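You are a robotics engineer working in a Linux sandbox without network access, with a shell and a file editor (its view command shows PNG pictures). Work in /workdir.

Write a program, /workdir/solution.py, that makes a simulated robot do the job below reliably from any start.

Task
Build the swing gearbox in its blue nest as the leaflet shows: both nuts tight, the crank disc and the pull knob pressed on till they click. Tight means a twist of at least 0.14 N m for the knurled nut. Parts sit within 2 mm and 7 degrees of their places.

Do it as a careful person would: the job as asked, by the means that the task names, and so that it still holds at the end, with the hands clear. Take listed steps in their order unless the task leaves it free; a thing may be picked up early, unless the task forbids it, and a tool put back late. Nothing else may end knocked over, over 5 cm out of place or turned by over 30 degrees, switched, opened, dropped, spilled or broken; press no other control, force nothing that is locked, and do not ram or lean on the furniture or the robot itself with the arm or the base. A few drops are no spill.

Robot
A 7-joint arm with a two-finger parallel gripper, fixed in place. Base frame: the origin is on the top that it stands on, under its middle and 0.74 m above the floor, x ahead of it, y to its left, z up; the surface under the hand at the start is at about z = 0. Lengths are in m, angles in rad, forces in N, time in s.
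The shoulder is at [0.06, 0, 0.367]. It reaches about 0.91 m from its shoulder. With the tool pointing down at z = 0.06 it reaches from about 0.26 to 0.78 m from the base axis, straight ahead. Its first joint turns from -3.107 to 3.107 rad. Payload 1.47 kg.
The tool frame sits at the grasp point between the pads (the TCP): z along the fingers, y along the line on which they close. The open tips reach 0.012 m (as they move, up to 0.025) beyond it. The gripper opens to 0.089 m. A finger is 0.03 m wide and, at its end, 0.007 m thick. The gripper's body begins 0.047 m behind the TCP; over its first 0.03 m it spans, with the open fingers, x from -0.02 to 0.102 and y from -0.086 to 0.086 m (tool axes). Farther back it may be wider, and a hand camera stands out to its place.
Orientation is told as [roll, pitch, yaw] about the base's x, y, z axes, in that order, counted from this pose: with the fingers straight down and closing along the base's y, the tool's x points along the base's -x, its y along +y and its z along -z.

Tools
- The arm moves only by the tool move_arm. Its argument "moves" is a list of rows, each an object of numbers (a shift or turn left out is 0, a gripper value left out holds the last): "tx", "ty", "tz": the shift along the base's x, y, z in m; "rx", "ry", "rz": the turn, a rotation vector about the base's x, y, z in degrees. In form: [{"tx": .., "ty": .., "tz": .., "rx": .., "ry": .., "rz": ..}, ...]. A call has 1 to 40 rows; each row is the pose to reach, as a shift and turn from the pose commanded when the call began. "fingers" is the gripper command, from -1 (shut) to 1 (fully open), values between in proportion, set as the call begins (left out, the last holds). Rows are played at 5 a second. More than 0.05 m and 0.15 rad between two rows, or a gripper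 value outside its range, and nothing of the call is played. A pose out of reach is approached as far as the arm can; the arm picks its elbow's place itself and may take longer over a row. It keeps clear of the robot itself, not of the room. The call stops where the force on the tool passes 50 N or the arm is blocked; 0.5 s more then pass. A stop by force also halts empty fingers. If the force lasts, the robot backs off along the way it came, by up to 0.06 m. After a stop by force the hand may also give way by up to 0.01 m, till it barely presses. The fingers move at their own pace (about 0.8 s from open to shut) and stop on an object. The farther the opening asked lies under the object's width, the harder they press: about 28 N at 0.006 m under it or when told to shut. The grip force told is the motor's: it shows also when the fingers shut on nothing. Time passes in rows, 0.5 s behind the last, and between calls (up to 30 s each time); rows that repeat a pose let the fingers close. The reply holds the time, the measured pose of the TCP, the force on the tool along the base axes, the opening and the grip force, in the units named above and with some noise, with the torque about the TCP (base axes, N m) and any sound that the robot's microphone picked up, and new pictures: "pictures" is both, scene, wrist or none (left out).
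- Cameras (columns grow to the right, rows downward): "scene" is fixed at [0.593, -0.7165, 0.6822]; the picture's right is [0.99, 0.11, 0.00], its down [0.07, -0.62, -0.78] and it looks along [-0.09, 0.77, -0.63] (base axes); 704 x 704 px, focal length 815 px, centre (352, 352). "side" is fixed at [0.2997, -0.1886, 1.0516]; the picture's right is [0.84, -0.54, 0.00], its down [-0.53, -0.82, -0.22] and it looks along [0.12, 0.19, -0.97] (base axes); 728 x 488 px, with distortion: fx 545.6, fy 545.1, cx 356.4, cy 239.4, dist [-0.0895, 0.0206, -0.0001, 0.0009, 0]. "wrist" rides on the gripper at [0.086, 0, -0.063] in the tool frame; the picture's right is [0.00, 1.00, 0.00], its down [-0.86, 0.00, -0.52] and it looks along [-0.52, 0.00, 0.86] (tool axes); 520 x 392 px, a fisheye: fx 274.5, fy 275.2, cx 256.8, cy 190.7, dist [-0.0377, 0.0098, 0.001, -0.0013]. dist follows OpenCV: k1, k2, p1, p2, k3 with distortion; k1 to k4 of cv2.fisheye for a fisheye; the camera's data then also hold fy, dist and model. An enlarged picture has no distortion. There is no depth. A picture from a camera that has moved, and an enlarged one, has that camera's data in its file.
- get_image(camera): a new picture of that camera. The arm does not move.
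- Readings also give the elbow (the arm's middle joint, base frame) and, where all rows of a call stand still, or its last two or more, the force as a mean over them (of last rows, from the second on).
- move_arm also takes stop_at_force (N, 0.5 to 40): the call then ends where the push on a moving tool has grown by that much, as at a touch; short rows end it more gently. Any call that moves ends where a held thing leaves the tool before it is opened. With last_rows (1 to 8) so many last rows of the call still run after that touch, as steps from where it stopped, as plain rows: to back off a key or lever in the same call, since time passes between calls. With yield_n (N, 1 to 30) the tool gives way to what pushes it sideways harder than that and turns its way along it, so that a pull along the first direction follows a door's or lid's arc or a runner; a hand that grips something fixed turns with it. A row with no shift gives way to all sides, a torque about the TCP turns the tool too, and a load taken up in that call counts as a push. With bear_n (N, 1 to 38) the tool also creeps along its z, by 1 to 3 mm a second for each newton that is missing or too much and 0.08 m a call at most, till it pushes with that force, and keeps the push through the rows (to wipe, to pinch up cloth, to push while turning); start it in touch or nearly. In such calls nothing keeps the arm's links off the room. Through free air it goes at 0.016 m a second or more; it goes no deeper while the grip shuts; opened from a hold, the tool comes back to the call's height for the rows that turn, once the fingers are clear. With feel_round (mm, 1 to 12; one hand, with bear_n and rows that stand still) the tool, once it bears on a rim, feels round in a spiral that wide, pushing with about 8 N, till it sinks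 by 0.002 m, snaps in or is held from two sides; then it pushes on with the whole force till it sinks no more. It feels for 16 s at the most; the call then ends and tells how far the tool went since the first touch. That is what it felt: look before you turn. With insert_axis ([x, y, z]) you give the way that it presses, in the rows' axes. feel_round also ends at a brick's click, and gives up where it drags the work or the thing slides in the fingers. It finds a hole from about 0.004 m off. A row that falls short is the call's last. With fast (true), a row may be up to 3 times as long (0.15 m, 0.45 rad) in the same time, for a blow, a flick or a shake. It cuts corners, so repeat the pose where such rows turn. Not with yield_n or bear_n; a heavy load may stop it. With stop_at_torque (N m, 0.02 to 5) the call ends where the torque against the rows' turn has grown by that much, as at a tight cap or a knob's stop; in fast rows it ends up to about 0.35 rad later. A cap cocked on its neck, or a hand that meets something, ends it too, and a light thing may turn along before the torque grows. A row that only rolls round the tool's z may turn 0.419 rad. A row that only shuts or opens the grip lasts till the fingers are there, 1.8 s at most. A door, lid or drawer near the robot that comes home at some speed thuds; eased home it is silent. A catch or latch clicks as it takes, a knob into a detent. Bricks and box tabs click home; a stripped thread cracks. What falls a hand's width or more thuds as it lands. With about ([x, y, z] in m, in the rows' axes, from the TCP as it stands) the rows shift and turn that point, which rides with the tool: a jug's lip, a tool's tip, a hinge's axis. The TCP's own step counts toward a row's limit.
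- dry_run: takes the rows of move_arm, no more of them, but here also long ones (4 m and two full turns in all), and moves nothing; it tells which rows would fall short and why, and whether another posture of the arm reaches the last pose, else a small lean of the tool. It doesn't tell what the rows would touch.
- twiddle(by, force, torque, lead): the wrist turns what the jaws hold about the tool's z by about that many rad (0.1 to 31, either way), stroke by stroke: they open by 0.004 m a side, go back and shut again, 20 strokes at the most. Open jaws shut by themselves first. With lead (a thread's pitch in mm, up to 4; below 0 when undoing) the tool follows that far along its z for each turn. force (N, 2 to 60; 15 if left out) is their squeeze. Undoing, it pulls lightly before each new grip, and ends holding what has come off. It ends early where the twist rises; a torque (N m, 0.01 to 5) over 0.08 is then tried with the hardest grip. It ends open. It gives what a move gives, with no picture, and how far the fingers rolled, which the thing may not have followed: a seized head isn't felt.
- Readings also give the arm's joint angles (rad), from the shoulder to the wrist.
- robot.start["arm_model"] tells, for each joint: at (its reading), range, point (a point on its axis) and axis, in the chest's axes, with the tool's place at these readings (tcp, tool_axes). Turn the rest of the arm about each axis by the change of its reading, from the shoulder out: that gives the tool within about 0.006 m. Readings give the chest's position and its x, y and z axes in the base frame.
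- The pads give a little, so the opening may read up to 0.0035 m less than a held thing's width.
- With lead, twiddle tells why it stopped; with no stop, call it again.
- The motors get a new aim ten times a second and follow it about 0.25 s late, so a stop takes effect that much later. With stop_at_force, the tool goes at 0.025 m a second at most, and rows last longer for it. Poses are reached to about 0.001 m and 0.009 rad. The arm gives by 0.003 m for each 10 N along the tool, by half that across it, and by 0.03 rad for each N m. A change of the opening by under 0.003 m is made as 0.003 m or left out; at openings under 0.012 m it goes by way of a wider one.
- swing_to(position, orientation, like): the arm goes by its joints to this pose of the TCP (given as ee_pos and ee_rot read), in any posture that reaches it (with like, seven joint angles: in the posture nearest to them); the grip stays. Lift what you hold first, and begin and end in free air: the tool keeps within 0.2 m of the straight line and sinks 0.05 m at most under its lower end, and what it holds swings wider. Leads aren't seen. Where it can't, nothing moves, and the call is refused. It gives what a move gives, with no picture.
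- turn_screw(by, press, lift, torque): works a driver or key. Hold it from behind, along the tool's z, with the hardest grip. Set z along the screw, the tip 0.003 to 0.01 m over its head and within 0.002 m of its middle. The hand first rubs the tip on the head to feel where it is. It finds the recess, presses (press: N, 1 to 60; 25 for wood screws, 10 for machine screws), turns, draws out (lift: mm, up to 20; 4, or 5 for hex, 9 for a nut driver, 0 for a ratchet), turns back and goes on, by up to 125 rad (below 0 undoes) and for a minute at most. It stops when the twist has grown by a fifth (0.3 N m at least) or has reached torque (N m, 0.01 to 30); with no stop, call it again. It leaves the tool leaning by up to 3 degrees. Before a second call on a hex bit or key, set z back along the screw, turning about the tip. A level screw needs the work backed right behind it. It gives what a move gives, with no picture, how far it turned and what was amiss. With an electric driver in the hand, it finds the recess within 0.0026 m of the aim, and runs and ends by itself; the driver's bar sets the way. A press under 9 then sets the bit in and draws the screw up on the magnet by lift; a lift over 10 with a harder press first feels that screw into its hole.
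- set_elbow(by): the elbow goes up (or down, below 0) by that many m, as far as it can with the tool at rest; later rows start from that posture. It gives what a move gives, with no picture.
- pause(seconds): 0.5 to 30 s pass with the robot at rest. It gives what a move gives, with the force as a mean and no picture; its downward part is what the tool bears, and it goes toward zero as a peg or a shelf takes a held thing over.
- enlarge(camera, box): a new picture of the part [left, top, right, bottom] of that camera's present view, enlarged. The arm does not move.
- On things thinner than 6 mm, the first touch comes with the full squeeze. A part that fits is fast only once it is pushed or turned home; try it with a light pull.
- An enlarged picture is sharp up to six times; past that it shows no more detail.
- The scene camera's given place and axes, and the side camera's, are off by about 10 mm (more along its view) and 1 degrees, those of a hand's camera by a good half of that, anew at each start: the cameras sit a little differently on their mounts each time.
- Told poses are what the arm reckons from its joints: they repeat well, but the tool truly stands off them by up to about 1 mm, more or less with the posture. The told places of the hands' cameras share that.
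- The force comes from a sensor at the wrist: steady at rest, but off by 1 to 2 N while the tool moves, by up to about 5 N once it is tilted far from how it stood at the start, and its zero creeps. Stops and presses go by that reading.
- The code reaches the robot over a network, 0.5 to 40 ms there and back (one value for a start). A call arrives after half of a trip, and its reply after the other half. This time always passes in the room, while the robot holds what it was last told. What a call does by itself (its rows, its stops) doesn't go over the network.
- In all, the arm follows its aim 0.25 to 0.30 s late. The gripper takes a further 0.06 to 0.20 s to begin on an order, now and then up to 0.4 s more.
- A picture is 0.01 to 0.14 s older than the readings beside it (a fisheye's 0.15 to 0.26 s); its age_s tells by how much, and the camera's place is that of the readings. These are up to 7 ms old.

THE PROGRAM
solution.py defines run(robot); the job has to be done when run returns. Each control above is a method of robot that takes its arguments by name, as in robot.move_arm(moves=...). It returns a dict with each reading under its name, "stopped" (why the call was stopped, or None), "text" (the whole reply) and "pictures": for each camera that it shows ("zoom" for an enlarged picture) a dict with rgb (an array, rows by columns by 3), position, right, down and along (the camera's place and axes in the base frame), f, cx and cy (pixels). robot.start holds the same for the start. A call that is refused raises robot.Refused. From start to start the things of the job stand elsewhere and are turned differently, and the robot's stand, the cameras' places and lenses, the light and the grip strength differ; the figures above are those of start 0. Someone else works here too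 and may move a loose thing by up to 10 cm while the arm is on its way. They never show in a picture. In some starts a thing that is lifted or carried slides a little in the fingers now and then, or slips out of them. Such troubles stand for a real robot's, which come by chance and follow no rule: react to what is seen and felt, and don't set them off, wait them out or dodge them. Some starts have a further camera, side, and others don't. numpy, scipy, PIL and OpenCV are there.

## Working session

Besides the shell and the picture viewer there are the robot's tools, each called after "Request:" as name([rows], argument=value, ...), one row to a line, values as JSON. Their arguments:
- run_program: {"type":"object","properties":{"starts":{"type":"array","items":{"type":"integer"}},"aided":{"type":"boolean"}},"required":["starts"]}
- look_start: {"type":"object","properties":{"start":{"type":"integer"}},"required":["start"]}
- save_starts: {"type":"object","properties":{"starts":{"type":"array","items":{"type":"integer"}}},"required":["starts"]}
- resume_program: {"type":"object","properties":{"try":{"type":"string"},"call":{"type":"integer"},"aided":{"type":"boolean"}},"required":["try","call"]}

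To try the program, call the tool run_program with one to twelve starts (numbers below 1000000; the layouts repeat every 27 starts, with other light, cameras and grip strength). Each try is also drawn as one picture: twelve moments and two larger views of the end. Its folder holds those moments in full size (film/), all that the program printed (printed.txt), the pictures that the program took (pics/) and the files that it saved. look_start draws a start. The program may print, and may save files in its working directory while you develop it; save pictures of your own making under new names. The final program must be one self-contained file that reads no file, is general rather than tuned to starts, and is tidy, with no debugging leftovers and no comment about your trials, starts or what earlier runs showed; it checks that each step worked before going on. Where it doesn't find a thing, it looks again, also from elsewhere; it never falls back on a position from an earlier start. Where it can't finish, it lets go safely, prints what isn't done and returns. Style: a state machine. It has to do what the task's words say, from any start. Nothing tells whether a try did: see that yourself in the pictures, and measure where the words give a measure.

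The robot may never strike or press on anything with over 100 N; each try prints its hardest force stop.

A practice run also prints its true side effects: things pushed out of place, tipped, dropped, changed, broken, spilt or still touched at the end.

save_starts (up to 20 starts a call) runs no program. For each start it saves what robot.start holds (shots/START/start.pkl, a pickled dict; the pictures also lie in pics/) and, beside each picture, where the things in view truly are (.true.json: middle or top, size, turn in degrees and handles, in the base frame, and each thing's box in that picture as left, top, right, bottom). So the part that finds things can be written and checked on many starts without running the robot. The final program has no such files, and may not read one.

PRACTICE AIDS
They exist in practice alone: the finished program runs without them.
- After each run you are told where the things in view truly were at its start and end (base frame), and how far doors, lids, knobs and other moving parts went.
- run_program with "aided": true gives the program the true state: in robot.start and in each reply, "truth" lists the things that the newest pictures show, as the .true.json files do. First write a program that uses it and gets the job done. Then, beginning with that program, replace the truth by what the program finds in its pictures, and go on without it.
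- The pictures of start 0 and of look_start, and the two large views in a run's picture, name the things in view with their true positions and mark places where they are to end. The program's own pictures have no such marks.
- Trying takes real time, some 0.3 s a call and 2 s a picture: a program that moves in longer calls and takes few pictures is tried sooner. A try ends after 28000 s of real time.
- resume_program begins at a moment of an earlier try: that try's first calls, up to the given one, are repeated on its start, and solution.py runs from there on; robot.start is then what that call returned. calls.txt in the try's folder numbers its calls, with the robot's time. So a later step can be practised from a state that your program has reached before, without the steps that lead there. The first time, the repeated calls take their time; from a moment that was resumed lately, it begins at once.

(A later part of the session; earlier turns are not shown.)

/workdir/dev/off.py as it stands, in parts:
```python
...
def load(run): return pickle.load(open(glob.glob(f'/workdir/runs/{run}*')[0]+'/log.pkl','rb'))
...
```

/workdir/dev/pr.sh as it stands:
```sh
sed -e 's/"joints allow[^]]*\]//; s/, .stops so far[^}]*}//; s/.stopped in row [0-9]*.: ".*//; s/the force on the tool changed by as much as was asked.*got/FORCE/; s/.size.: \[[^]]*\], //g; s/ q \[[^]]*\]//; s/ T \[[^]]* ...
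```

View /workdir/start0/pics/000_scene.png

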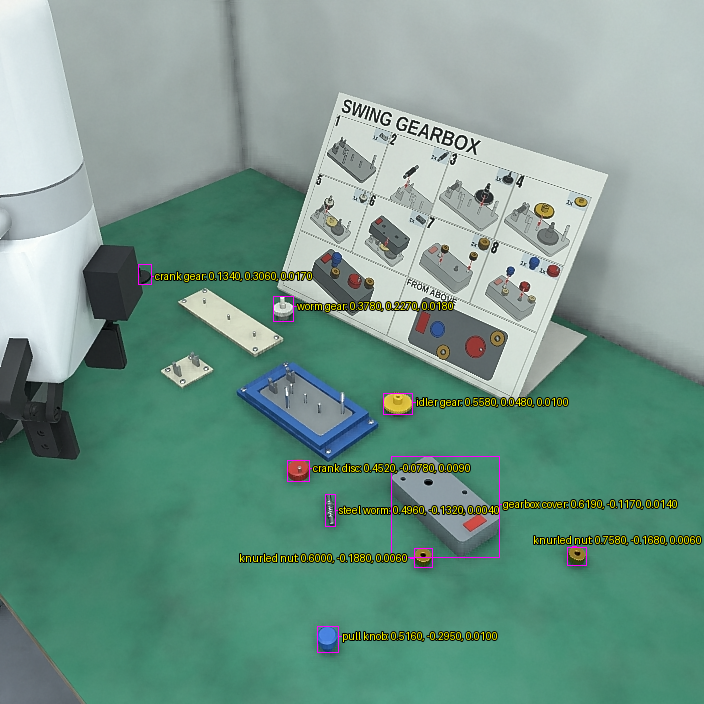

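View /workdir/start0/pics/000_wrist.png

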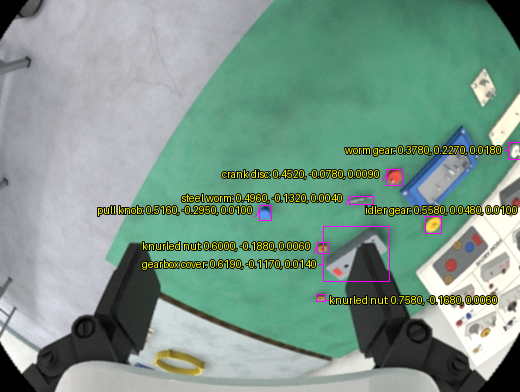

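```bash
cd /workdir; python -m dev.layouts; python - <<'E'
import sys; sys.path.insert(0,'.')
from dev.layouts import *
for s,T in LAY.items():
    p=T.get('gearbox plate')
    import pickle
    d=pickle.load(open(f'shots/{s}/start.pkl','rb'))
    print(s,p and p['centre'],p and p['yaw'],d['ee_pos'],d['ee_rot'],d['joint angles'],list(d['pictures']))
E
sh dev/pr.sh 009 200 | head -150
```

```text
 0 PL(12,-270,-5) worm gear(-152,-143)  robot [-288. -509.]
 1 PL(2,-279,0) crank disc(296,-135) idler gear(-160,-142) knurled nut2(34,-182) worm gear(-31,-154)  robot [-260. -570.]
 2 
 3 PL(-15,-287,0) crank gear(5,-190) gearbox cover(256,-172) idler gear(-81,-182) worm gear(-168,-132)  robot [-291. -589.]
 4 PL(-30,-266,2) crank gear(-256,-160) idler gear(-130,-155) steel worm(-57,-158)  robot [ 422. -508.]
 5 PL(-14,-245,-2) crank gear(-294,-58) knurled nut2(310,-157) steel worm(-11,-155) worm gear(-108,-154)  robot [-160. -441.]
 6 PL(-12,-279,0) crank gear(-174,-157) worm gear(-320,-45)  robot [-137. -446.]
 7 PL(-52,-274,-3) crank gear(-159,-180) idler gear(-272,-111) knurled nut(-18,-147)  robot [-262. -427.]
 8 PL(15,-286,0) crank gear(-83,-151) gearbox cover(315,-163) worm gear(-241,-117)  robot [-117. -439.]
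 9 PL(8,-281,1) crank gear(-173,-165) idler gear(-73,-162) steel worm(-240,-88)  robot [-330. -509.]
10 PL(-23,-278,-2) idler gear(-21,-168) steel worm(-210,-119) worm gear(45,-172)  robot [ -81. -499.]
11 PL(39,-266,-1) crank gear(-119,-145) idler gear(108,-155)  robot [-107. -442.]
12 PL(13,-280,2) crank gear(103,-157) idler gear(-138,-151)  robot [-228. -489.]
13 
14 PL(33,-283,0) idler gear(30,-159) steel worm(-84,-183) worm gear(127,-147)  robot [-244. -545.]
15 PL(-38,-284,0) gearbox cover(33,-180) idler gear(-286,-151) knurled nut(-74,-131) worm gear(-145,-171)  robot [-100. -524.]
16 
17 PL(22,-285,1) crank disc(116,-173) idler gear(-60,-160) knurled nut(288,-187) pull knob(207,-145) steel worm(-156,-150)  robot [ 476. -521.]
18 
19 
20 
21 PL(19,-283,-1) crank gear(-12,-170) knurled nut2(145,-151)  robot [-299. -517.]
22 PL(95,-264,4) idler gear(30,-161) steel worm(-276,-144)  robot [-168. -560.]
23 PL(-24,-274,-3) crank disc(132,-163) crank gear(-22,-162) idler gear(-260,4) steel worm(-196,-147)  robot [-339. -490.]
24 PL(-76,-237,5) gearbox cover(109,-184) knurled nut(-5,-158) worm gear(-105,-157)  robot [-213. -478.]
25 PL(47,-282,1) crank disc(257,-119) crank gear(-118,-174) idler gear(8,-186) knurled nut2(204,-153)  robot [ -95. -531.]
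26 PL(4,-278,2) crank disc(106,-132) gearbox cover(258,-174) idler gear(-147,-163) steel worm(2,-189)  robot [ 438. -483.]
0 [0.443, 0.03, 0.028] -39.0 [0.3437, -0.3062, 0.3064] [0.0, 0.0, 0.0] [-0.895, -0.148, 0.07, 2.264, 0.012, 1.026, 2.307] ['scene', 'wrist', 'side']
1 [0.356, 0.257, 0.028] -7.0 [0.4554, 0.0302, 0.3306] [0.0, -0.002, -0.001] [1.44, -0.712, -1.124, 2.243, -0.654, 1.316, -2.517] ['scene', 'wrist', 'side']
2 [0.51, 0.154, 0.028] -134.0 [0.2847, 0.2298, 0.2726] [0.0, 0.0, 0.0] [0.744, -0.447, 0.051, 2.632, 0.026, 0.955, -2.367] ['scene', 'wrist', 'side']
3 [0.336, 0.302, 0.028] 0.0 [0.4227, 0.3266, 0.3458] [0.0, 0.0, 0.002] [0.609, 0.049, 0.126, 1.929, -0.007, 1.162, -2.403] ['scene', 'wrist', 'side']
4 [0.536, 0.191, 0.028] -128.0 [0.4629, -0.0083, 0.3136] [0.0, 0.0, 0.002] [1.515, 1.072, -1.951, 2.213, 0.953, 1.545, 2.351] ['scene', 'wrist', 'side']
5 [0.304, 0.019, 0.028] -51.0 [0.4336, -0.1073, 0.3042] [0.0, 0.0, 0.0] [-0.838, -0.283, 0.525, 2.361, 0.164, 1.033, 2.728] ['scene', 'wrist', 'side']
6 [0.267, 0.026, 0.028] -46.0 [0.4829, 0.0782, 0.2517] [0.0, -0.002, 0.0] [-1.367, 0.621, 1.676, 2.262, -0.716, 1.079, -2.419] ['scene', 'wrist', 'side']
7 [0.202, -0.218, 0.028] -96.0 [0.3169, -0.3259, 0.2697] [0.0, 0.0, 0.001] [-0.955, -0.11, 0.051, 2.337, 0.007, 0.915, 2.232] ['scene', 'wrist', 'side']
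8 [0.204, -0.142, 0.028] -94.0 [0.3957, -0.3308, 0.3253] [0.0, 0.0, 0.002] [-0.759, 0.009, -0.019, 2.037, 0.0, 1.096, 2.361] ['scene', 'wrist', 'side']
9 [0.288, -0.338, 0.028] -89.0 [0.3542, -0.3044, 0.347] [0.0, 0.0, 0.0] [-0.859, -0.166, 0.054, 2.162, 0.01, 1.145, 2.332] ['scene', 'wrist', 'side']
10 [0.244, 0.136, 0.028] -41.0 [0.4311, 0.3152, 0.3431] [0.0, 0.0, 0.0] [0.578, 0.047, 0.127, 1.939, -0.007, 1.155, -2.433] ['scene', 'wrist', 'side']
11 [0.219, -0.164, 0.028] -97.0 [0.0602, -0.3669, 0.323] [0.0, 0.0, 0.0] [-1.67, -0.34, 0.093, 2.395, 0.035, 1.087, 1.541] ['scene', 'wrist', 'side']
12 [0.261, -0.248, 0.028] -90.0 [0.5024, -0.1822, 0.265] [0.0, 0.0, 0.0] [-0.29, 0.098, -0.103, 2.112, 0.012, 0.932, 2.742] ['scene', 'wrist', 'side']
13 None None [0.2616, -0.1857, 0.3269] [0.006, 0.002, 0.002] [-0.85, -0.702, 0.087, 2.639, 0.063, 1.208, 2.335] ['scene', 'wrist', 'side']
14 [0.359, 0.237, 0.028] -5.0 [0.1501, 0.3462, 0.3356] [0.0, 0.0, -0.002] [1.192, -0.386, 0.112, 2.395, 0.045, 1.131, -1.864] ['scene', 'wrist', 'side']
15 [0.264, 0.141, 0.028] -41.0 [0.4664, 0.2593, 0.2746] [0.0, 0.002, -0.005] [0.19, 0.106, 0.389, 2.08, -0.047, 0.965, -2.534] ['scene', 'wrist', 'side']
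16 [0.334, 0.287, 0.028] -1.0 [0.4181, 0.1897, 0.3337] [0.0, 0.0, 0.001] [1.225, -0.283, -0.679, 2.248, -0.195, 1.126, -2.492] ['scene', 'wrist', 'side']
17 [0.296, 0.454, 0.028] -89.0 [0.3647, 0.142, 0.2952] [0.0, 0.002, 0.0] [1.079, -0.51, -0.593, 2.534, -0.316, 1.065, -2.435] ['scene', 'wrist', 'side']
18 [0.309, 0.011, 0.028] -49.0 [0.3829, -0.2944, 0.2739] [0.0, 0.0, 0.0] [-0.784, -0.044, 0.044, 2.251, 0.002, 0.934, 2.4] ['scene', 'wrist', 'side']
19 [0.439, 0.286, 0.028] -131.0 [0.1618, 0.4828, 0.2854] [0.0, 0.0, 0.002] [1.265, 0.12, 0.101, 2.021, -0.016, 1.002, -1.77] ['scene', 'wrist', 'side']
20 [0.418, -0.283, 0.028] 176.0 [0.4626, 0.0094, 0.275] [0.0, 0.0, 0.0] [1.408, -0.6, -1.26, 2.33, -0.644, 1.112, -2.611] ['scene', 'wrist', 'side']
21 [0.448, -0.073, 0.028] -48.0 [0.4015, 0.2304, 0.3418] [0.002, -0.002, -0.003] [0.768, -0.204, -0.162, 2.213, -0.037, 1.129, -2.515] ['scene', 'wrist', 'side']
22 [0.357, 0.261, 0.028] -3.0 [0.3417, 0.2471, 0.2616] [-0.002, 0.002, -0.002] [0.714, -0.229, 0.005, 2.482, 0.003, 0.892, -2.423] ['scene', 'wrist', 'side']
23 [0.439, -0.051, 0.028] -45.0 [0.4596, 0.0544, 0.3051] [0.0, 0.0, 0.0] [1.518, -0.656, -1.197, 2.274, -0.649, 1.222, -2.48] ['scene', 'wrist', 'side']
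24 [0.326, 0.078, 0.028] -39.0 [0.3628, 0.1468, 0.3029] [0.0, 0.0, 0.002] [1.091, -0.518, -0.583, 2.519, -0.312, 1.089, -2.423] ['scene', 'wrist', 'side']
25 [0.32, -0.119, 0.028] -84.0 [0.3229, -0.2782, 0.2923] [0.0, -0.002, -0.002] [-0.906, -0.251, 0.087, 2.409, 0.026, 0.984, 2.307] ['scene', 'wrist', 'side']
26 [0.52, 0.138, 0.028] -136.0 [0.4562, 0.0769, 0.2838] [0.0, 0.0, 0.0] [1.541, -0.56, -1.225, 2.318, -0.592, 1.112, -2.478] ['scene', 'wrist', 'side']
1 swing [-0.14 -0.25  0.    2.54  0.    0.85  2.  ] t 2.4 p [0.4199, -0.051, 0.2502] rot [0.003, 0.002, 0.997] err [-0.1 -1.   0.2] F [-0.1, -0.2, 0.3] o 0.0887 0.1  {}
3 {} t 4.6 p [0.4205, -0.0499, 0.1201] rot [0.002, 0.002, 0.997] err [0.5 0.1 0.1] F [-0.1, 0.1, 0.2] o 0.0887 0.1  {}
4 {'fingers': 0.21348314606741603} t 6.2 p [0.4964, -0.132, 0.1003] rot [0.002, 0.001, 1.499] err [0.4 0.  0.3] F [0.3, 0.5, 0.1] o 0.054 0.0  {}
{'name': 'steel worm', 'centre': [0.496, -0.132, 0.004], 'yaw': 13.0, 'tilt': 176, 'foot_top_z': [0.0, 0.009]}
6 {} t 8.8 p [0.4955, -0.1321, 0.0441] rot [0.0, 0.001, 0.225] err [-0.5 -0.1 -0.5] F [0.0, 0.0, 0.1] o 0.054 0.0  {}
7 {'stop_at_force': 4} t 10.1 p [0.4964, -0.1319, 0.0253] rot [0.0, 0.001, 0.227] err [0.4 0.1 0.7] F [0.0, -0.1, 0.5] o 0.054 0.1  {}
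8 {'fingers': -1} t 11.9 p [0.4961, -0.1318, 0.0252] rot [0.001, 0.001, 0.227] err [0.1 0.2 0.6] F [-0.1, 0.0, 0.4] o 0.042 27.8  {'mean force': [-0.06, -0.06, 0.4], }
9 {} t 13.1 p [0.4955, -0.1326, 0.0852] rot [0.001, 0.001, 0.227] err [-0.5 -0.6  0.6] F [0.0, 0.0, -0.2] o 0.042 26.9  {}
{'name': 'steel worm', 'centre': [0.496, -0.132, 0.065], 'yaw': 13.0, 'tilt': 176, 'foot_top_z': [0.06, 0.069]}
12 {} t 16.9 p [0.4087, 0.058, 0.0892] rot [-0.004, 0.002, 2.463] err [ 0.3 -0.   0.6] F [-0.1, 0.0, 0.1] o 0.042 27.5  {}
13 {} t 18.0 p [0.4081, 0.0579, 0.0638] rot [-0.002, 0.002, 2.463] err [-0.3 -0.1  0.2] F [0.2, 0.1, 0.4] o 0.042 27.7  {'mean force': [0.23, 0.14, -0.19], }
{'name': 'steel worm', 'centre': [0.408, 0.058, 0.043], 'yaw': 141.0, 'tilt': 176, 'foot_top_z': [0.038, 0.048]} {'name': 'gearbox plate', 'centre': [0.443, 0.03, 0.028], 'yaw': -39.0, 'tilt': 0, 'foo
17 {'stop_at_force': 3} t 20.0 p [0.4087, 0.058, 0.049] rot [-0.002, 0.002, 2.463] err [ 0.3 -0.   1.9] F [0.0, 0.0, 0.7] o 0.042 27.6 stopped in row 6: FORCE {, 
ABOVE SEAT -7.227680928734159e-05
18 {'fingers': 0.101123595505618} t 21.6 p [0.4087, 0.058, 0.049] rot [-0.002, 0.002, 2.463] err [0. 0. 0.] F [0.0, 0.1, 0.5] o 0.0488 0.0  {'mean force': [-0.03, 0.1, 0.58], }
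19 {} t 22.8 p [0.4081, 0.0581, 0.1101] rot [-0.002, 0.002, 2.463] err [-0.6  0.1  0.1] F [-0.1, 0.2, -0.1] o 0.0488 0.1  {}
{'name': 'steel worm', 'centre': [0.409, 0.058, 0.028], 'yaw': 141.0, 'tilt': 180, 'foot_top_z': [0.024, 0.033]} {'name': 'gearbox plate', 'centre': [0.443, 0.03, 0.028], 'yaw': -39.0, 'tilt': 0, 'foo
22 {} t 23.6 p [0.4082, 0.058, 0.1199] rot [-0.002, 0.002, 2.463] err [-0.5  0.  -0.1] F [-0.1, 0.1, 0.1] o 0.0488 0.0  {}
23 {'fingers': -0.4606741573033708} t 26.3 p [0.1337, 0.3058, 0.1001] rot [0.0, -0.005, 2.086] err [-0.3 -0.2  0.1] F [0.1, -0.1, 0.4] o 0.024 0.1  {}
{'name': 'crank gear', 'centre': [0.134, 0.306, 0.017], 'yaw': 113.0, 'tilt': 0, 'foot_top_z': [0.0, 0.034]}
25 {} t 27.3 p [0.1335, 0.3057, 0.0513] rot [0.002, -0.005, 2.086] err [-0.5 -0.3 -0.2] F [-0.1, 0.2, 0.0] o 0.024 0.1  {}
26 {'stop_at_force': 4} t 28.7 p [0.1341, 0.3062, 0.0316] rot [0.002, -0.005, 2.084] err [0.1 0.2 0.1] F [-0.1, 0.0, 0.2] o 0.024 0.0  {}
27 {'fingers': -1} t 30.4 p [0.1341, 0.3062, 0.0316] rot [0.002, -0.005, 2.086] err [0.1 0.2 0.1] F [-0.1, 0.0, 0.3] o 0.012 27.9  {'mean force': [-0.1, 0.0, 0.34], }
28 {} t 31.6 p [0.1337, 0.3056, 0.0914] rot [0.002, -0.005, 2.086] err [-0.3 -0.4 -0.1] F [0.2, 0.2, -0.1] o 0.012 27.7  {}
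{'name': 'crank gear', 'centre': [0.134, 0.305, 0.077], 'yaw': 113.0, 'tilt': 0, 'foot_top_z': [0.06, 0.094]}
31 {} t 34.7 p [0.4628, 0.0129, 0.0928] rot [0.005, -0.002, 0.887] err [-0.4 -0.7 -0.7] F [-0.3, 0.2, -0.1] o 0.012 27.7  {}
32 {} t 35.9 p [0.4632, 0.0138, 0.0684] rot [0.005, -0.002, 0.887] err [-0.   0.2 -0.1] F [0.0, 0.2, 0.0] o 0.012 27.7  {'mean force': [0.16, 0.24, -0.34], }
{'name': 'crank gear', 'centre': [0.463, 0.014, 0.054], 'yaw': 44.0, 'tilt': 0, 'foot_top_z': [0.037, 0.071]} {'name': 'gearbox plate', 'centre': [0.443, 0.03, 0.028], 'yaw': -39.0, 'tilt': 0, 'foot_t
36 {'stop_at_force': 3} t 38.5 p [0.4632, 0.0138, 0.0454] rot [0.005, -0.002, 0.887] err [-0.   0.2  1.9] F [0.1, 0.0, 0.7] o 0.012 28.1 stopped in row 9: FORCE {, 
ABOVE SEAT -0.00011628466913365942
37 {'fingers': -0.5730337078651686} t 39.9 p [0.4632, 0.0138, 0.0454] rot [0.005, -0.002, 0.887] err [0. 0. 0.] F [0.0, 0.2, 0.5] o 0.0187 0.1  {'mean force': [0.1, 0.0, 0.45], }
38 {} t 41.0 p [0.463, 0.0139, 0.1105] rot [0.003, -0.003, 0.887] err [-0.2  0.1  0.5] F [0.0, -0.2, 0.0] o 0.0187 0.0  {}
{'name': 'crank gear', 'centre': [0.463, 0.014, 0.031], 'yaw': 44.0, 'tilt': 0, 'foot_top_z': [0.014, 0.048]} {'name': 'gearbox plate', 'centre': [0.443, 0.03, 0.028], 'yaw': -39.0, 'tilt': 0, 'foot_t
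41 {} t 41.8 p [0.4625, 0.0138, 0.1203] rot [0.005, -0.002, 0.888] err [-0.7  0.   0.3] F [0.1, 0.2, 0.0] o 0.0187 0.0  {}
42 {'fingers': -0.4606741573033708} t 43.2 p [0.5582, 0.0479, 0.1004] rot [0.0, 0.004, 0.888] err [ 0.2 -0.1  0.4] F [0.0, 0.4, 0.2] o 0.024 0.0  {}
{'name': 'idler gear', 'centre': [0.558, 0.048, 0.01], 'yaw': -163.0, 'tilt': 0, 'foot_top_z': [0.0, 0.019]}
44 {} t 44.3 p [0.5575, 0.0483, 0.0557] rot [-0.002, 0.004, 0.888] err [-0.5  0.3 -0.3] F [0.2, 0.0, 0.1] o 0.024 0.0  {}
45 {'stop_at_force': 4} t 45.7 p [0.5582, 0.0474, 0.0356] rot [-0.002, 0.004, 0.888] err [ 0.2 -0.6 -0.4] F [0.0, 0.1, 0.3] o 0.024 0.0  {}
46 {'fingers': -1} t 47.4 p [0.5582, 0.0474, 0.0357] rot [-0.002, 0.004, 0.888] err [ 0.2 -0.6 -0.3] F [0.2, 0.1, 0.4] o 0.012 28.1  {'mean force': [-0.01, 0.11, 0.41], }
47 {} t 48.6 p [0.5582, 0.0479, 0.0961] rot [-0.002, 0.004, 0.888] err [ 0.2 -0.1  0.1] F [-0.1, 0.1, 0.0] o 0.012 28.4  {}
{'name': 'idler gear', 'centre': [0.558, 0.048, 0.07], 'yaw': -163.0, 'tilt': 1, 'foot_top_z': [0.06, 0.08]}
50 {} t 49.8 p [0.4423, 0.0292, 0.0979] rot [-0.003, 0.001, 0.888] err [-0.7 -0.8 -0.1] F [0.1, 0.3, 0.4] o 0.012 28.0  {}
51 {} t 51.0 p [0.443, 0.0298, 0.0729] rot [-0.002, 0.003, 0.888] err [ 0.  -0.2 -0.1] F [0.0, 0.3, 0.2] o 0.012 27.5  {'mean force': [0.47, 0.23, 0.11], }
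{'name': 'idler gear', 'centre': [0.443, 0.03, 0.047], 'yaw': -163.0, 'tilt': 1, 'foot_top_z': [0.037, 0.057]} {'name': 'gearbox plate', 'centre': [0.443, 0.03, 0.028], 'yaw': -39.0, 'tilt': 0, 'foot_
55 {'stop_at_force': 3} t 52.6 p [0.4429, 0.0301, 0.0631] rot [-0.002, 0.003, 0.888] err [-0.1  0.1 15.1] F [0.1, 0.3, 0.4] o 0.012 27.7 stopped in row 6: FORCE {, 
ABOVE SEAT 0.013083715330866344
56 {'bear_n': 8, 'feel_round': 3} t 66.7 p [0.4427, 0.0286, 0.0495] rot [-0.007, -0.014, 0.916] err [ -0.2  -1.5 -13.6] F [-0.7, 0.5, 1.0] o 0.012 28.2 stopped in row 3: it sank and bears again, or is
clock: 66.7
ee_pos: [0.4427, 0.0286, 0.0495]
ee_rot: [-0.007, -0.014, 0.916]
wrist_force: [-0.7, 0.5, 1.0]
mean force: [-0.65, 1.03, 7.77]
ft_torque: [-0.01, -0.01, 0.0]
opening: 0.012
gripper_force: 28.2
joint angles: [0.016, 0.401, 0.044, 2.546, -0.061, 0.182, 2.342]
elbow: [0.2231, 0.0049, 0.6159]
joints allow a turn about the tool's z of: [1.571, -6.283]
the tool went since the first touch: [0.0, -0.0007, 0.0]
chest position: [0.0, 0.0, 0.3671]
chest axes: [[1.0, 0.0, 0.0], [0.0, 1.0, 0.0], [0.0, 0.0, 1.0]]
stopped in row 3: it sank and bears again, or is held from two sides; the commanded pose is now the measured one
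ABOVE SEAT -0.000516284669133657
57 {'fingers': -0.5730337078651686} t 68.0 p [0.4418, 0.0296, 0.0496] rot [-0.005, -0.012, 0.916] err [-0.9  1.   0.1] F [-2.5, 2.0, 1.8] o 0.0185 0.1  {'mean force': [-2.13, 1.67, 1.64], }
58 {} t 69.2 p [0.4426, 0.0287, 0.1094] rot [-0.005, -0.014, 0.914] err [-0.1  0.1 -0.6] F [-0.2, 0.1, 0.3] o 0.0187 0.1  {}
{'name': 'idler gear', 'centre': [0.443, 0.029, 0.024], 'yaw': -161.0, 'tilt': 0, 'foot_top_z': [0.014, 0.033]} {'name': 'gearbox plate', 'centre': [0.443, 0.03, 0.028], 'yaw': -39.0, 'tilt': 0, 'foot
61 {} t 70.0 p [0.443, 0.0286, 0.1201] rot [-0.007, -0.014, 0.916] err [0.3 0.  0.1] F [0.0, -0.1, 0.3] o 0.0187 0.0  {}
62 {'fingers': -0.5280898876404494} t 72.0 p [0.3777, 0.2275, 0.0998] rot [0.002, 0.0, 1.086] err [-0.3  0.5 -0.2] F [-0.2, 0.2, 0.4] o 0.022 0.0  {}
{'name': 'worm gear', 'centre': [0.378, 0.227, 0.018], 'yaw': -152.0, 'tilt': 0, 'foot_top_z': [0.0, 0.036]}
64 {} t 72.7 p [0.3777, 0.2273, 0.0658] rot [0.002, -0.002, 1.086] err [-0.3  0.3  0.4] F [-0.5, 0.8, 0.3] o 0.022 0.0  {}
65 {'stop_at_force': 4} t 74.1 p [0.3782, 0.2272, 0.0453] rot [0.002, -0.002, 1.086] err [ 0.2  0.2 -0.1] F [0.0, 0.1, 0.9] o 0.022 0.0  {}
66 {'fingers': -1} t 76.3 p [0.3776, 0.227, 0.0449] rot [0.004, -0.002, 1.086] err [-0.4  0.  -0.5] F [0.0, 0.2, 0.4] o 0.0092 28.5  {'mean force': [-0.2, 0.19, 0.49], }
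67 {} t 77.4 p [0.3777, 0.2267, 0.1052] rot [0.004, 0.0, 1.086] err [-0.3 -0.3 -0.2] F [-0.1, 0.0, 0.0] o 0.0092 27.7  {}
{'name': 'worm gear', 'centre': [0.378, 0.228, 0.078], 'yaw': -152.0, 'tilt': 2, 'foot_top_z': [0.06, 0.097]}
70 {} t 79.3 p [0.4222, 0.0457, 0.1078] rot [-0.002, 0.004, 0.887] err [-0.6 -0.7  0.4] F [-0.1, 0.2, 0.3] o 0.0092 27.8  {}
71 {} t 80.5 p [0.4222, 0.0463, 0.0823] rot [-0.002, 0.004, 0.887] err [-0.6 -0.1 -0.1] F [0.0, 0.2, 0.4] o 0.0092 28.2  {'mean force': [0.28, 0.27, 0.01], }
{'name': 'worm gear', 'centre': [0.423, 0.047, 0.056], 'yaw': -164.0, 'tilt': 2, 'foot_top_z': [0.037, 0.074]} {'name': 'gearbox plate', 'centre': [0.443, 0.03, 0.028], 'yaw': -39.0, 'tilt': 0, 'foot_
75 {'stop_at_force': 3} t 82.1 p [0.4232, 0.0464, 0.0734] rot [-0.002, 0.004, 0.887] err [ 0.4  0.  16. ] F [-0.2, 0.1, 0.3] o 0.0088 27.5 stopped in row 5: FORCE {, 
ABOVE SEAT 0.013986153833038403
76 {'bear_n': 8, 'feel_round': 3} t 92.0 p [0.4222, 0.0464, 0.0587] rot [0.0, -0.002, 0.88] err [ -1.    0.  -14.7] F [0.0, 0.0, 1.1] o 0.0088 28.0 stopped in row 3: it sank and bears again, or is hel
clock: 92.0
ee_pos: [0.4222, 0.0464, 0.0587]
ee_rot: [0.0, -0.002, 0.88]
wrist_force: [0.0, 0.0, 1.1]
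mean force: [-1.3, 0.41, 7.5]
ft_torque: [-0.05, -0.01, 0.01]
opening: 0.0088
gripper_force: 28.0
joint angles: [0.166, 0.337, -0.028, 2.609, 0.049, 0.194, 2.354]
elbow: [0.2051, 0.023, 0.6259]
joints allow a turn about the tool's z of: [1.571, -6.283]
the tool went since the first touch: [-0.0011, 0.0001, -0.0024]
chest position: [0.0, 0.0, 0.3671]
chest axes: [[1.0, 0.0, 0.0], [0.0, 1.0, 0.0], [0.0, 0.0, 1.0]]
stopped in row 3: it sank and bears again, or is held from two sides; the commanded pose is now the measured one
ABOVE SEAT -0.0007138461669616014
77 {'fingers': -0.6404494382022472} t 93.5 p [0.4222, 0.0465, 0.0587] rot [0.0, 0.0, 0.88] err [0.  0.1 0. ] F [-0.2, 0.2, 0.4] o 0.0155 0.1  {'mean force': [-0.02, 0.19, 0.5], }
78 {} t 94.7 p [0.4219, 0.0464, 0.1097] rot [0.0, 0.0, 0.88] err [-0.3  0.  -0.3] F [0.1, 0.1, 0.3] o 0.0155 0.1  {}
{'name': 'worm gear', 'centre': [0.422, 0.047, 0.032], 'yaw': -165.0, 'tilt': 0, 'foot_top_z': [0.014, 0.05]} {'name': 'gearbox plate', 'centre': [0.443, 0.031, 0.028], 'yaw': -39.0, 'tilt': 0, 'foot_
81 {} t 95.5 p [0.4219, 0.0464, 0.1199] rot [0.0, 0.0, 0.88] err [-0.3  0.  -0.1] F [0.3, 0.2, 0.3] o 0.0155 0.1  {}
82 {'fingers': 0.752808988764045} t 97.7 p [0.6185, -0.1171, 0.0998] rot [-0.004, 0.0, 0.998] err [-0.5 -0.1 -0.2] F [-0.1, -0.3, 0.4] o 0.0785 0.0  {}
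{'name': 'gearbox cover', 'centre': [0.619, -0.117, 0.014], 'yaw': 134.0, 'tilt': 0, 'foot_top_z': [0.0, 0.027]}
84 {} t 100.2 p [0.6191, -0.1169, 0.049] rot [-0.003, -0.002, 2.341] err [ 0.1  0.1 -0.3] F [0.1, 0.2, 0.3] o 0.0785 0.1  {}
85 {'stop_at_force': 4} t 101.6 p [0.619, -0.1172, 0.0293] rot [-0.003, -0.002, 2.339] err [ 0.  -0.2 -0. ] F [0.0, -0.2, 0.6] o 0.0785 0.0  {}
86 {'fingers': -1} t 103.4 p [0.6189, -0.117, 0.0293] rot [-0.003, -0.002, 2.339] err [-0.1  0.  -0. ] F [0.0, 0.0, 0.5] o 0.058 27.3  {'mean force': [0.05, 0.08, 0.73], }
87 {} t 104.5 p [0.6183, -0.1162, 0.089] rot [-0.003, -0.003, 2.339] err [-0.7  0.8 -0.3] F [-0.2, 0.1, 0.0] o 0.058 27.7  {}
{'name': 'gearbox cover', 'centre': [0.619, -0.117, 0.073], 'yaw': 134.0, 'tilt': 0, 'foot_top_z': [0.06, 0.087]}
90 {} t 110.3 p [0.4423, 0.0291, 0.1112] rot [-0.004, 0.002, -0.677] err [-0.7 -0.9 -1.1] F [-0.1, 0.1, 0.0] o 0.058 28.5  {}
91 {} t 112.3 p [0.4433, 0.0308, 0.0875] rot [-0.005, 0.0, -0.677] err [0.3 0.8 0.2] F [-0.3, 0.3, 0.1] o 0.058 27.6  {'mean force': [-0.11, 0.29, -0.15], }
{'name': 'gearbox cover', 'centre': [0.442, 0.031, 0.071], 'yaw': -39.0, 'tilt': 0, 'foot_top_z': [0.057, 0.085]} {'name': 'gearbox plate', 'centre': [0.443, 0.031, 0.028], 'yaw': -39.0, 'tilt': 0, 'f
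95 {'stop_at_force': 3} t 116.2 p [0.4437, 0.0301, 0.044] rot [-0.005, 0.002, -0.676] err [0.7 0.1 2.7] F [-0.1, -0.7, 0.2] o 0.058 27.6 stopped in row 16: FORCE {, 
ABOVE SEAT 0.0006684173515066408
96 {'fingers': 0.4606741573033708} t 117.6 p [0.4426, 0.0298, 0.0438] rot [-0.005, 0.002, -0.684] err [-1.1 -0.3 -0.2] F [0.0, 0.1, 0.4] o 0.0653 0.0  {'mean force': [0.01, -0.03, 0.37], }
97 {} t 118.8 p [0.4428, 0.0304, 0.1106] rot [-0.005, 0.0, -0.684] err [-0.9  0.3  0.6] F [-0.1, 0.0, 0.4] o 0.0653 0.0  {}
{'name': 'gearbox cover', 'centre': [0.443, 0.03, 0.028], 'yaw': -39.0, 'tilt': 0, 'foot_top_z': [0.014, 0.041]} {'name': 'gearbox plate', 'centre': [0.443, 0.03, 0.028], 'yaw': -39.0, 'tilt': 0, 'foo
100 {} t 119.6 p [0.4432, 0.0306, 0.1206] rot [-0.005, 0.0, -0.684] err [-0.5  0.5  0.6] F [-0.1, 0.1, 0.1] o 0.0653 0.0  {}
101 {'fingers': -0.348314606741573} t 123.1 p [0.599, -0.1878, 0.1004] rot [0.003, -0.007, 1.187] err [-1.   0.2  0.4] F [-0.2, 0.0, 0.5] o 0.0293 0.1  {}
{'name': 'knurled nut', 'centre': [0.6, -0.188, 0.006], 'yaw': 2.0, 'tilt': 0, 'foot_top_z': [0.0, 0.012]}
103 {} t 124.1 p [0.599, -0.1886, 0.0511] rot [0.003, 0.001, 1.187] err [-1.  -0.6  1. ] F [0.3, 0.0, 0.4] o 0.0293 0.0  {}
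104 {'stop_at_force': 4} t 125.5 p [0.5992, -0.1879, 0.0301] rot [0.003, 0.0, 1.187] err [-0.8  0.1  0. ] F [0.0, 0.2, 0.6] o 0.0293 0.1  {}
105 {'fingers': -1} t 127.2 p [0.5992, -0.1879, 0.0302] rot [0.003, 0.0, 1.187] err [-0.8  0.1  0.1] F [-0.2, 0.2, 0.9] o 0.0155 28.0  {'mean force': [-0.13, 0.19, 0.7], }
106 {} t 128.4 p [0.5987, -0.1877, 0.0905] rot [0.003, 0.0, 1.187] err [-1.3  0.3  0.4] F [-0.2, 0.0, 0.0] o 0.0155 27.7  {}
{'name': 'knurled nut', 'centre': [0.599, -0.187, 0.066], 'yaw': 0.0, 'tilt': 0, 'foot_top_z': [0.06, 0.073]}
109 {} t 130.4 p [0.4213, 0.0192, 0.1107] rot [0.002, 0.0, 1.185] err [-1.3  0.1  0.6] F [-0.2, -0.2, 0.2] o 0.0155 27.7  {}
110 {} t 131.6 p [0.4218, 0.0194, 0.0841] rot [0.002, 0.0, 1.187] err [-0.8  0.3  0. ] F [-0.1, 0.2, 0.3] o 0.0155 28.0  {'mean force': [0.14, 0.23, -0.17], }
{'name': 'knurled nut', 'centre': [0.422, 0.02, 0.062], 'yaw': 0.0, 'tilt': 0, 'foot_top_z': [0.056, 0.068]}
114 {'stop_at_force': 3} t 133.5 p [0.4226, 0.0187, 0.0718] rot [0.002, 0.0, 1.187] err [-0.  -0.4  1.7] F [-0.2, -0.1, 0.7] o 0.0155 28.1 stopped in row 5: FORCE {, 
NUT BOTTOM 0.04170424558220581
115 twiddle t 194.0 p [0.4227, 0.019, 0.0705] rot [0.002, 0.005, -0.393] err [0. 0. 0.] F [-0.2, -0.3, 0.2] o 0.0248 0.1  {'mean force': [-0.24, -0.13, 0.26], 'fingers rolled': 17.279, 'strokes': 7}
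   >> ['mean force: [-0.24, -0.13, 0.26]', 'ft_torque: [0.04, -0.02, 0.0]', 'opening: 0.0248', 'gripper_force: 0.1', 'fingers rolled: 17.279', 'strokes: 7']
NUT BOTTOM 0.0404042455822058
{'name': 'knurled nut', 'centre': [0.423, 0.019, 0.048], 'yaw': 90.0, 'tilt': 0, 'foot_top_z': [0.042, 0.054]}
118 twiddle t 253.2 p [0.4218, 0.0185, 0.0692] rot [0.015, 0.003, -0.407] err [0. 0. 0.] F [-0.3, -0.1, 0.9] o 0.0248 0.1  {'mean force': [-0.18, 0.07, 0.87], 'fingers rolled': 15.708, 'strokes': 6}
   >> ['mean force: [-0.18, 0.07, 0.87]', 'ft_torque: [0.02, -0.04, 0.0]', 'opening: 0.0248', 'gripper_force: 0.1', 'fingers rolled: 15.708', 'strokes: 6']
NUT BOTTOM 0.03910424558220581
{'name': 'knurled nut', 'centre': [0.422, 0.019, 0.046], 'yaw': -91.0, 'tilt': 0, 'foot_top_z': [0.04, 0.052]}
121 twiddle t 287.5 p [0.4222, 0.0196, 0.0689] rot [-0.007, -0.018, 1.736] err [0. 0. 0.] F [-0.5, -0.2, 0.9] o 0.0253 0.1 the twist at the wrist rose to the torque asked for {'mean force': [-0.33, -0
   >> ['mean force: [-0.33, -0.25, 0.9]', 'ft_torque: [0.03, -0.07, 0.0]', 'opening: 0.0253', 'gripper_force: 0.1', 'fingers rolled: 4.73', 'strokes: 4', 'stopped: the twist at the wrist rose to the t
NUT BOTTOM 0.03880424558220581
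{'name': 'knurled nut', 'centre': [0.422, 0.019, 0.045], 'yaw': -13.0, 'tilt': 0, 'foot_top_z': [0.039, 0.051]}
124 {} t 288.5 p [0.4214, 0.0185, 0.1196] rot [-0.007, -0.018, 1.736] err [-0.8 -1.1 -0.4] F [-0.7, -0.1, 0.4] o 0.0253 0.1  {}
125 {} t 289.2 p [0.4224, 0.0193, 0.1203] rot [-0.007, -0.018, 1.736] err [ 0.2 -0.3  0.3] F [-0.6, -0.2, 0.9] o 0.0253 0.1  {'mean force': [-0.52, -0.21, 0.89], }
126 {'fingers': -0.348314606741573} t 292.2 p [0.7577, -0.1689, 0.1] rot [0.005, 0.0, 1.196] err [-0.3 -0.9  0. ] F [-0.3, 0.0, 0.7] o 0.0293 0.1  {}
{'name': 'knurled nut', 'centre': [0.758, -0.168, 0.006], 'yaw': 60.0, 'tilt': 0, 'foot_top_z': [0.0, 0.012]}
128 {} t 293.4 p [0.7578, -0.1683, 0.051] rot [0.004, 0.002, 1.197] err [-0.2 -0.3  0.9] F [-0.7, -0.3, 1.1] o 0.0293 0.1  {}
129 {'stop_at_force': 4} t 295.0 p [0.7574, -0.1682, 0.0302] rot [0.002, 0.0, 1.197] err [-0.6 -0.2  0.1] F [-0.2, 0.1, 0.6] o 0.0293 0.1  {}
130 {'fingers': -1} t 296.8 p [0.7577, -0.1681, 0.0298] rot [0.002, 0.0, 1.197] err [-0.3 -0.1 -0.3] F [-0.4, -0.2, 1.0] o 0.0168 28.0  {'mean force': [-0.43, -0.11, 0.97], }
131 {} t 297.9 p [0.7584, -0.1685, 0.0902] rot [0.002, 0.0, 1.197] err [ 0.4 -0.5  0.1] F [-0.5, -0.2, 1.2] o 0.0168 10.0  {}
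{'name': 'knurled nut', 'centre': [0.759, -0.168, 0.067], 'yaw': 60.0, 'tilt': 0, 'foot_top_z': [0.061, 0.073]}
134 {} t 300.4 p [0.4916, 0.0148, 0.1106] rot [0.0, 0.0, 1.196] err [ 0.1 -0.4  0.5] F [-0.5, -0.3, 0.9] o 0.0168 27.6  {}
```

```bash
cd /workdir; df -h . | tail -1; du -sh runs/*; head -c 1500 runs/009*/calls.txt; ls runs/009*/pics | head; cat runs/009*/pics/$(ls runs/009*/pics | grep json | head -1); sh dev/pr.sh 009 200 | tail -60
```

```text
/dev/vda        252G  1.9G   80G   3% /
1.4M	runs/002_start1
11M	runs/004_start4
25M	runs/005_start3
8.2M	runs/006_start3
77M	runs/007_start3
51M	runs/008_start23
96M	runs/009_start0
1 2.4 s swing_to
2 2.4 s get_image
3 4.6 s move_arm
4 6.2 s move_arm
5 6.2 s get_image
6 8.8 s move_arm
7 10.1 s move_arm
8 11.9 s move_arm
9 13.1 s move_arm
10 13.1 s get_image
11 13.1 s enlarge
12 16.9 s move_arm
13 18.0 s move_arm
14 18.0 s get_image
15 18.0 s enlarge
16 18.0 s enlarge
17 20.0 s move_arm
18 21.6 s move_arm
19 22.8 s move_arm
20 22.8 s get_image
21 22.8 s enlarge
22 23.6 s move_arm
23 26.3 s move_arm
24 26.3 s get_image
25 27.3 s move_arm
26 28.7 s move_arm
27 30.4 s move_arm
28 31.6 s move_arm
29 31.6 s get_image
30 31.6 s enlarge
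31 34.7 s move_arm
32 35.9 s move_arm
33 35.9 s get_image
34 35.9 s enlarge
35 35.9 s enlarge
36 38.5 s move_arm
37 39.9 s move_arm
38 41.0 s move_arm
39 41.0 s get_image
40 41.0 s enlarge
41 41.8 s move_arm
42 43.2 s move_arm
43 43.2 s get_image
44 44.3 s move_arm
45 45.7 s move_arm
46 47.4 s move_arm
47 48.6 s move_arm
48 48.6 s get_image
49 48.6 s enlarge
50 49.8 s move_arm
51 51.0 s move_arm
52 51.0 s get_image
53 51.0 s enlarge
54 51.0 s enlarge
55 52.6 s move_arm
56 66.7 s move_arm
57 68.0 s move_arm
58 69.2 s move_arm
59 69.2 s get_image
60 69.2 s enlarge
61 70.0 s move_arm
62 72.0 s move_arm
63 72.0 s get_image
64 72.7 s move_arm
65 74.1 s move_arm
66 76.3 s move_arm
67 77.4 s move_arm
68 77.4 s get_image
69 77.5 s enlarge
70 79.3 s move_arm
71 80.5 s move_arm
72 80.5 s get_image
73 80.5 s enlarge
74 80.5 s enlarge
75 82.1 s move_arm
76 92.0 s move_arm
77 93.5 s move_arm
78 94.7 s move_arm
79 94.7 s get_image
80 94.7 s en000_scene.json
000_scene.png
000_side.json
000_side.png
000_wrist.json
000_wrist.png
002_wrist.json
002_wrist.png
006_wrist.json
006_wrist.png
{"position": [0.593, -0.7165, 0.6822], "right": [0.9937, 0.112, 0.0], "down": [0.0704, -0.6247, -0.7777], "along": [-0.0871, 0.7728, -0.6286], "f": 815.0, "cx": 352.0, "cy": 352.0, "age_s": 0.031}156 {} t 467.3 p [0.5157, -0.2945, 0.0947] rot [0.0, -0.004, 1.592] err [-0.3  0.5  0.6] F [-0.4, 0.0, 0.9] o 0.0187 28.1  {}
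{'name': 'pull knob', 'centre': [0.516, -0.295, 0.071], 'yaw': -53.0, 'tilt': 0, 'foot_top_z': [0.061, 0.081]}
159 {} t 469.7 p [0.422, 0.0474, 0.1145] rot [0.0, -0.004, 1.592] err [-0.8  1.   0.4] F [-0.2, -0.2, 0.9] o 0.0187 27.8  {}
160 {} t 470.8 p [0.4225, 0.0468, 0.091] rot [0.0, -0.004, 1.592] err [-0.3  0.4 -0.1] F [-0.2, 0.0, 0.9] o 0.0187 27.4  {'mean force': [0.1, 0.03, 0.7], }
{'name': 'pull knob', 'centre': [0.422, 0.046, 0.067], 'yaw': -53.0, 'tilt': 0, 'foot_top_z': [0.057, 0.077]}
164 {'stop_at_force': 3} t 472.5 p [0.4234, 0.0465, 0.0826] rot [0.0, -0.004, 1.592] err [ 0.6  0.1 10.5] F [-0.3, -0.2, 1.8] o 0.0187 28.0 stopped in row 6: FORCE {, 
   >> ['ft_torque: [0.0, -0.02, 0.0]', 'opening: 0.0187', 'gripper_force: 28.0', "stopped in row 6: FORCE"]
BOTTOM 0.04850430012991453
165 {'bear_n': 6} t 474.7 p [0.4232, 0.0468, 0.0771] rot [0.0, -0.004, 1.592] err [-0.2  0.3 -5.5] F [-1.7, -0.7, 7.1] o 0.0187 27.4  {'mean force': [-0.6, -0.27, 3.19], }
   >> ['mean force: [-0.6, -0.27, 3.19]', 'ft_torque: [0.0, 0.01, -0.01]', 'opening: 0.0187', 'gripper_force: 27.4']
BOTTOM 0.043004300129914526
{'name': 'pull knob', 'centre': [0.423, 0.046, 0.053], 'yaw': -53.0, 'tilt': 0, 'foot_top_z': [0.043, 0.063]}
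167 {'bear_n': 12} t 476.8 p [0.4235, 0.0467, 0.0769] rot [-0.002, -0.004, 1.592] err [ 0.3 -0.1 -0.2] F [-2.4, -0.9, 11.9] o 0.0187 28.3  {'mean force': [-2.41, -0.73, 11.61], }
   >> ['mean force: [-2.41, -0.73, 11.61]', 'ft_torque: [0.0, 0.06, -0.01]', 'opening: 0.0187', 'gripper_force: 28.3']
BOTTOM 0.04280430012991452
{'name': 'pull knob', 'centre': [0.424, 0.046, 0.053], 'yaw': -53.0, 'tilt': 0, 'foot_top_z': [0.043, 0.063]}
169 {'bear_n': 20} t 479.0 p [0.4242, 0.0467, 0.0768] rot [-0.002, -0.005, 1.592] err [ 0.7  0.  -0.1] F [-5.1, -0.8, 18.3] o 0.0187 28.1  {'mean force': [-5.12, -0.89, 19.26], }
   >> ['mean force: [-5.12, -0.89, 19.26]', 'ft_torque: [-0.03, 0.08, -0.01]', 'opening: 0.0187', 'gripper_force: 28.1']
BOTTOM 0.04270430012991452
{'name': 'pull knob', 'centre': [0.424, 0.046, 0.053], 'yaw': -53.0, 'tilt': 0, 'foot_top_z': [0.043, 0.063]}
171 {'bear_n': 30} t 481.2 p [0.4242, 0.0465, 0.07] rot [-0.003, -0.006, 1.59] err [ 0.  -0.2 -6.8] F [-6.6, -0.9, 26.9] o 0.0185 27.8  {'mean force': [-6.46, -0.69, 25.64], , 'heard': 'snap'}
   >> ['mean force: [-6.46, -0.69, 25.64]', 'ft_torque: [-0.01, 0.14, -0.04]', 'opening: 0.0185', 'gripper_force: 27.8', 'heard: snap']
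BOTTOM 0.03590430012991453
{'name': 'pull knob', 'centre': [0.424, 0.046, 0.052], 'yaw': -47.0, 'tilt': 1, 'foot_top_z': [0.042, 0.062]}
174 {'fingers': -0.4157303370786517} t 483.1 p [0.4237, 0.0464, 0.0701] rot [-0.002, -0.006, 1.59] err [-0.5 -0.1  0.1] F [-0.1, -0.1, 0.9] o 0.026 0.0  {'mean force': [-0.27, -0.06, 1.26], }
175 {} t 484.0 p [0.4229, 0.0468, 0.1007] rot [-0.002, 0.002, 1.59] err [-1.3  0.3 -9.3] F [-0.4, -0.1, 0.9] o 0.026 0.0  {}
{'name': 'pull knob', 'centre': [0.423, 0.046, 0.052], 'yaw': -47.0, 'tilt': 0, 'foot_top_z': [0.042, 0.062]}
178 {} t 484.8 p [0.4217, 0.0464, 0.1098] rot [0.0, 0.003, 1.59] err [ -2.5  -0.1 -10.2] F [-0.2, -0.1, 0.9] o 0.026 0.1  {}
179 {'fingers': -0.16853932584269649} t 487.8 p [0.4504, -0.0776, 0.0901] rot [0.007, 0.005, 0.056] err [-1.6  0.4 -9.9] F [-0.2, 0.1, 1.1] o 0.0372 0.1  {}
{'name': 'crank disc', 'centre': [0.452, -0.078, 0.009], 'yaw': -66.0, 'tilt': 0, 'foot_top_z': [0.0, 0.018]}
181 {} t 488.8 p [0.4503, -0.0777, 0.0366] rot [0.007, 0.005, 0.058] err [-1.7  0.3 -9.9] F [-0.1, -0.1, 1.2] o 0.0372 0.0  {}
182 {'stop_at_force': 4} t 490.2 p [0.45, -0.0775, 0.0248] rot [0.005, 0.005, 0.051] err [-2.   0.5 -1.7] F [-0.9, 0.5, 2.9] o 0.0367 0.1 stopped in row 1: FORCE {, 
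183 {'fingers': -1} t 491.9 p [0.4501, -0.0779, 0.0255] rot [0.003, 0.005, 0.049] err [ 0.1 -0.4  0.7] F [-0.2, -1.6, 3.7] o 0.0245 27.6  {'mean force': [-0.36, -1.35, 3.04], }
184 {} t 493.1 p [0.4493, -0.0771, 0.0841] rot [0.007, 0.007, 0.051] err [-0.7  0.4 -0.7] F [-0.3, -0.1, 0.9] o 0.0245 27.9  {}
{'name': 'crank disc', 'centre': [0.451, -0.077, 0.068], 'yaw': -66.0, 'tilt': 0, 'foot_top_z': [0.059, 0.077]}
187 {} t 494.3 p [0.4635, 0.0139, 0.1067] rot [-0.004, 0.005, 0.056] err [0.3 0.3 0.2] F [-0.2, -0.4, 0.5] o 0.0245 27.7  {}
188 {} t 495.4 p [0.4637, 0.0129, 0.0829] rot [-0.002, 0.003, 0.056] err [ 0.5 -0.7 -0.6] F [-0.2, -0.1, 0.9] o 0.0245 27.9  {'mean force': [0.18, 0.09, 0.6], }
{'name': 'crank disc', 'centre': [0.465, 0.013, 0.067], 'yaw': -66.0, 'tilt': 0, 'foot_top_z': [0.058, 0.076]}
192 {'stop_at_force': 3} t 497.2 p [0.4635, 0.0129, 0.0726] rot [-0.002, 0.003, 0.056] err [ 0.3 -0.7  8.1] F [0.1, -0.1, 0.9] o 0.0245 27.8 stopped in row 6: FORCE {, 
   >> ['ft_torque: [0.02, 0.02, -0.01]', 'opening: 0.0245', 'gripper_force: 27.8', "stopped in row 6: FORCE"]
BOTTOM 0.04611366798854241
193 {'bear_n': 6} t 499.3 p [0.4639, 0.013, 0.0725] rot [0.0, 0.003, 0.055] err [ 0.4  0.1 -0.1] F [-2.0, 0.0, 6.9] o 0.0245 28.3  {'mean force': [-1.68, 0.05, 5.95], }
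   >> ['mean force: [-1.68, 0.05, 5.95]', 'ft_torque: [0.03, 0.09, -0.01]', 'opening: 0.0245', 'gripper_force: 28.3']
BOTTOM 0.04601366798854241
{'name': 'crank disc', 'centre': [0.465, 0.013, 0.056], 'yaw': -66.0, 'tilt': 0, 'foot_top_z': [0.047, 0.065]}
195 {'bear_n': 12} t 501.5 p [0.4643, 0.013, 0.0726] rot [0.0, 0.003, 0.054] err [0.4 0.  0.1] F [-3.8, 0.2, 12.2] o 0.0245 27.9  {'mean force': [-3.78, 0.17, 11.9], }
   >> ['mean force: [-3.78, 0.17, 11.9]', 'ft_torque: [0.03, 0.14, 0.0]', 'opening: 0.0245', 'gripper_force: 27.9']
BOTTOM 0.04611366798854241
{'name': 'crank disc', 'centre': [0.466, 0.013, 0.056], 'yaw': -66.0, 'tilt': 1, 'foot_top_z': [0.047, 0.065]}
197 {'bear_n': 20} t 503.7 p [0.4664, 0.0137, 0.0677] rot [0.0, -0.004, 0.056] err [ 2.1  0.7 -4.9] F [-2.0, -0.3, 16.2] o 0.0245 28.3  {'mean force': [-3.41, -0.22, 16.13], }
   >> ['mean force: [-3.41, -0.22, 16.13]', 'ft_torque: [0.02, 0.03, 0.01]', 'opening: 0.0245', 'gripper_force: 28.3']
BOTTOM 0.04121366798854241
{'name': 'crank disc', 'centre': [0.468, 0.014, 0.053], 'yaw': -69.0, 'tilt': 28, 'foot_top_z': [0.038, 0.069]}
199 {'bear_n': 30} t 505.9 p [0.4672, 0.0135, 0.064] rot [0.002, -0.004, 0.052] err [ 0.8 -0.2 -3.7] F [-6.6, 0.5, 31.4] o 0.024 28.2  {'mean force': [-5.5, 0.36, 27.63], }
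   >> ['mean force: [-5.5, 0.36, 27.63]', 'ft_torque: [0.03, 0.18, -0.01]', 'opening: 0.024', 'gripper_force: 28.2']
BOTTOM 0.037513667988542415
{'name': 'crank disc', 'centre': [0.469, 0.014, 0.053], 'yaw': -72.0, 'tilt': 33, 'foot_top_z': [0.037, 0.069]}
202 {'fingers': -0.2808988764044943} t 508.1 p [0.4674, 0.0136, 0.0644] rot [0.002, -0.004, 0.052] err [0.2 0.1 0.4] F [-0.1, 0.0, 1.2] o 0.032 0.1  {'mean force': [-0.07, 0.03, 1.14], }
203 {} t 509.3 p [0.4631, 0.0136, 0.0979] rot [-0.007, 0.0, 0.054] err [ -4.1   0.1 -12.1] F [0.2, 0.0, 1.0] o 0.032 0.0  {}
{'name': 'crank disc', 'centre': [0.469, 0.014, 0.053], 'yaw': -71.0, 'tilt': 34, 'foot_top_z': [0.036, 0.07]}
```

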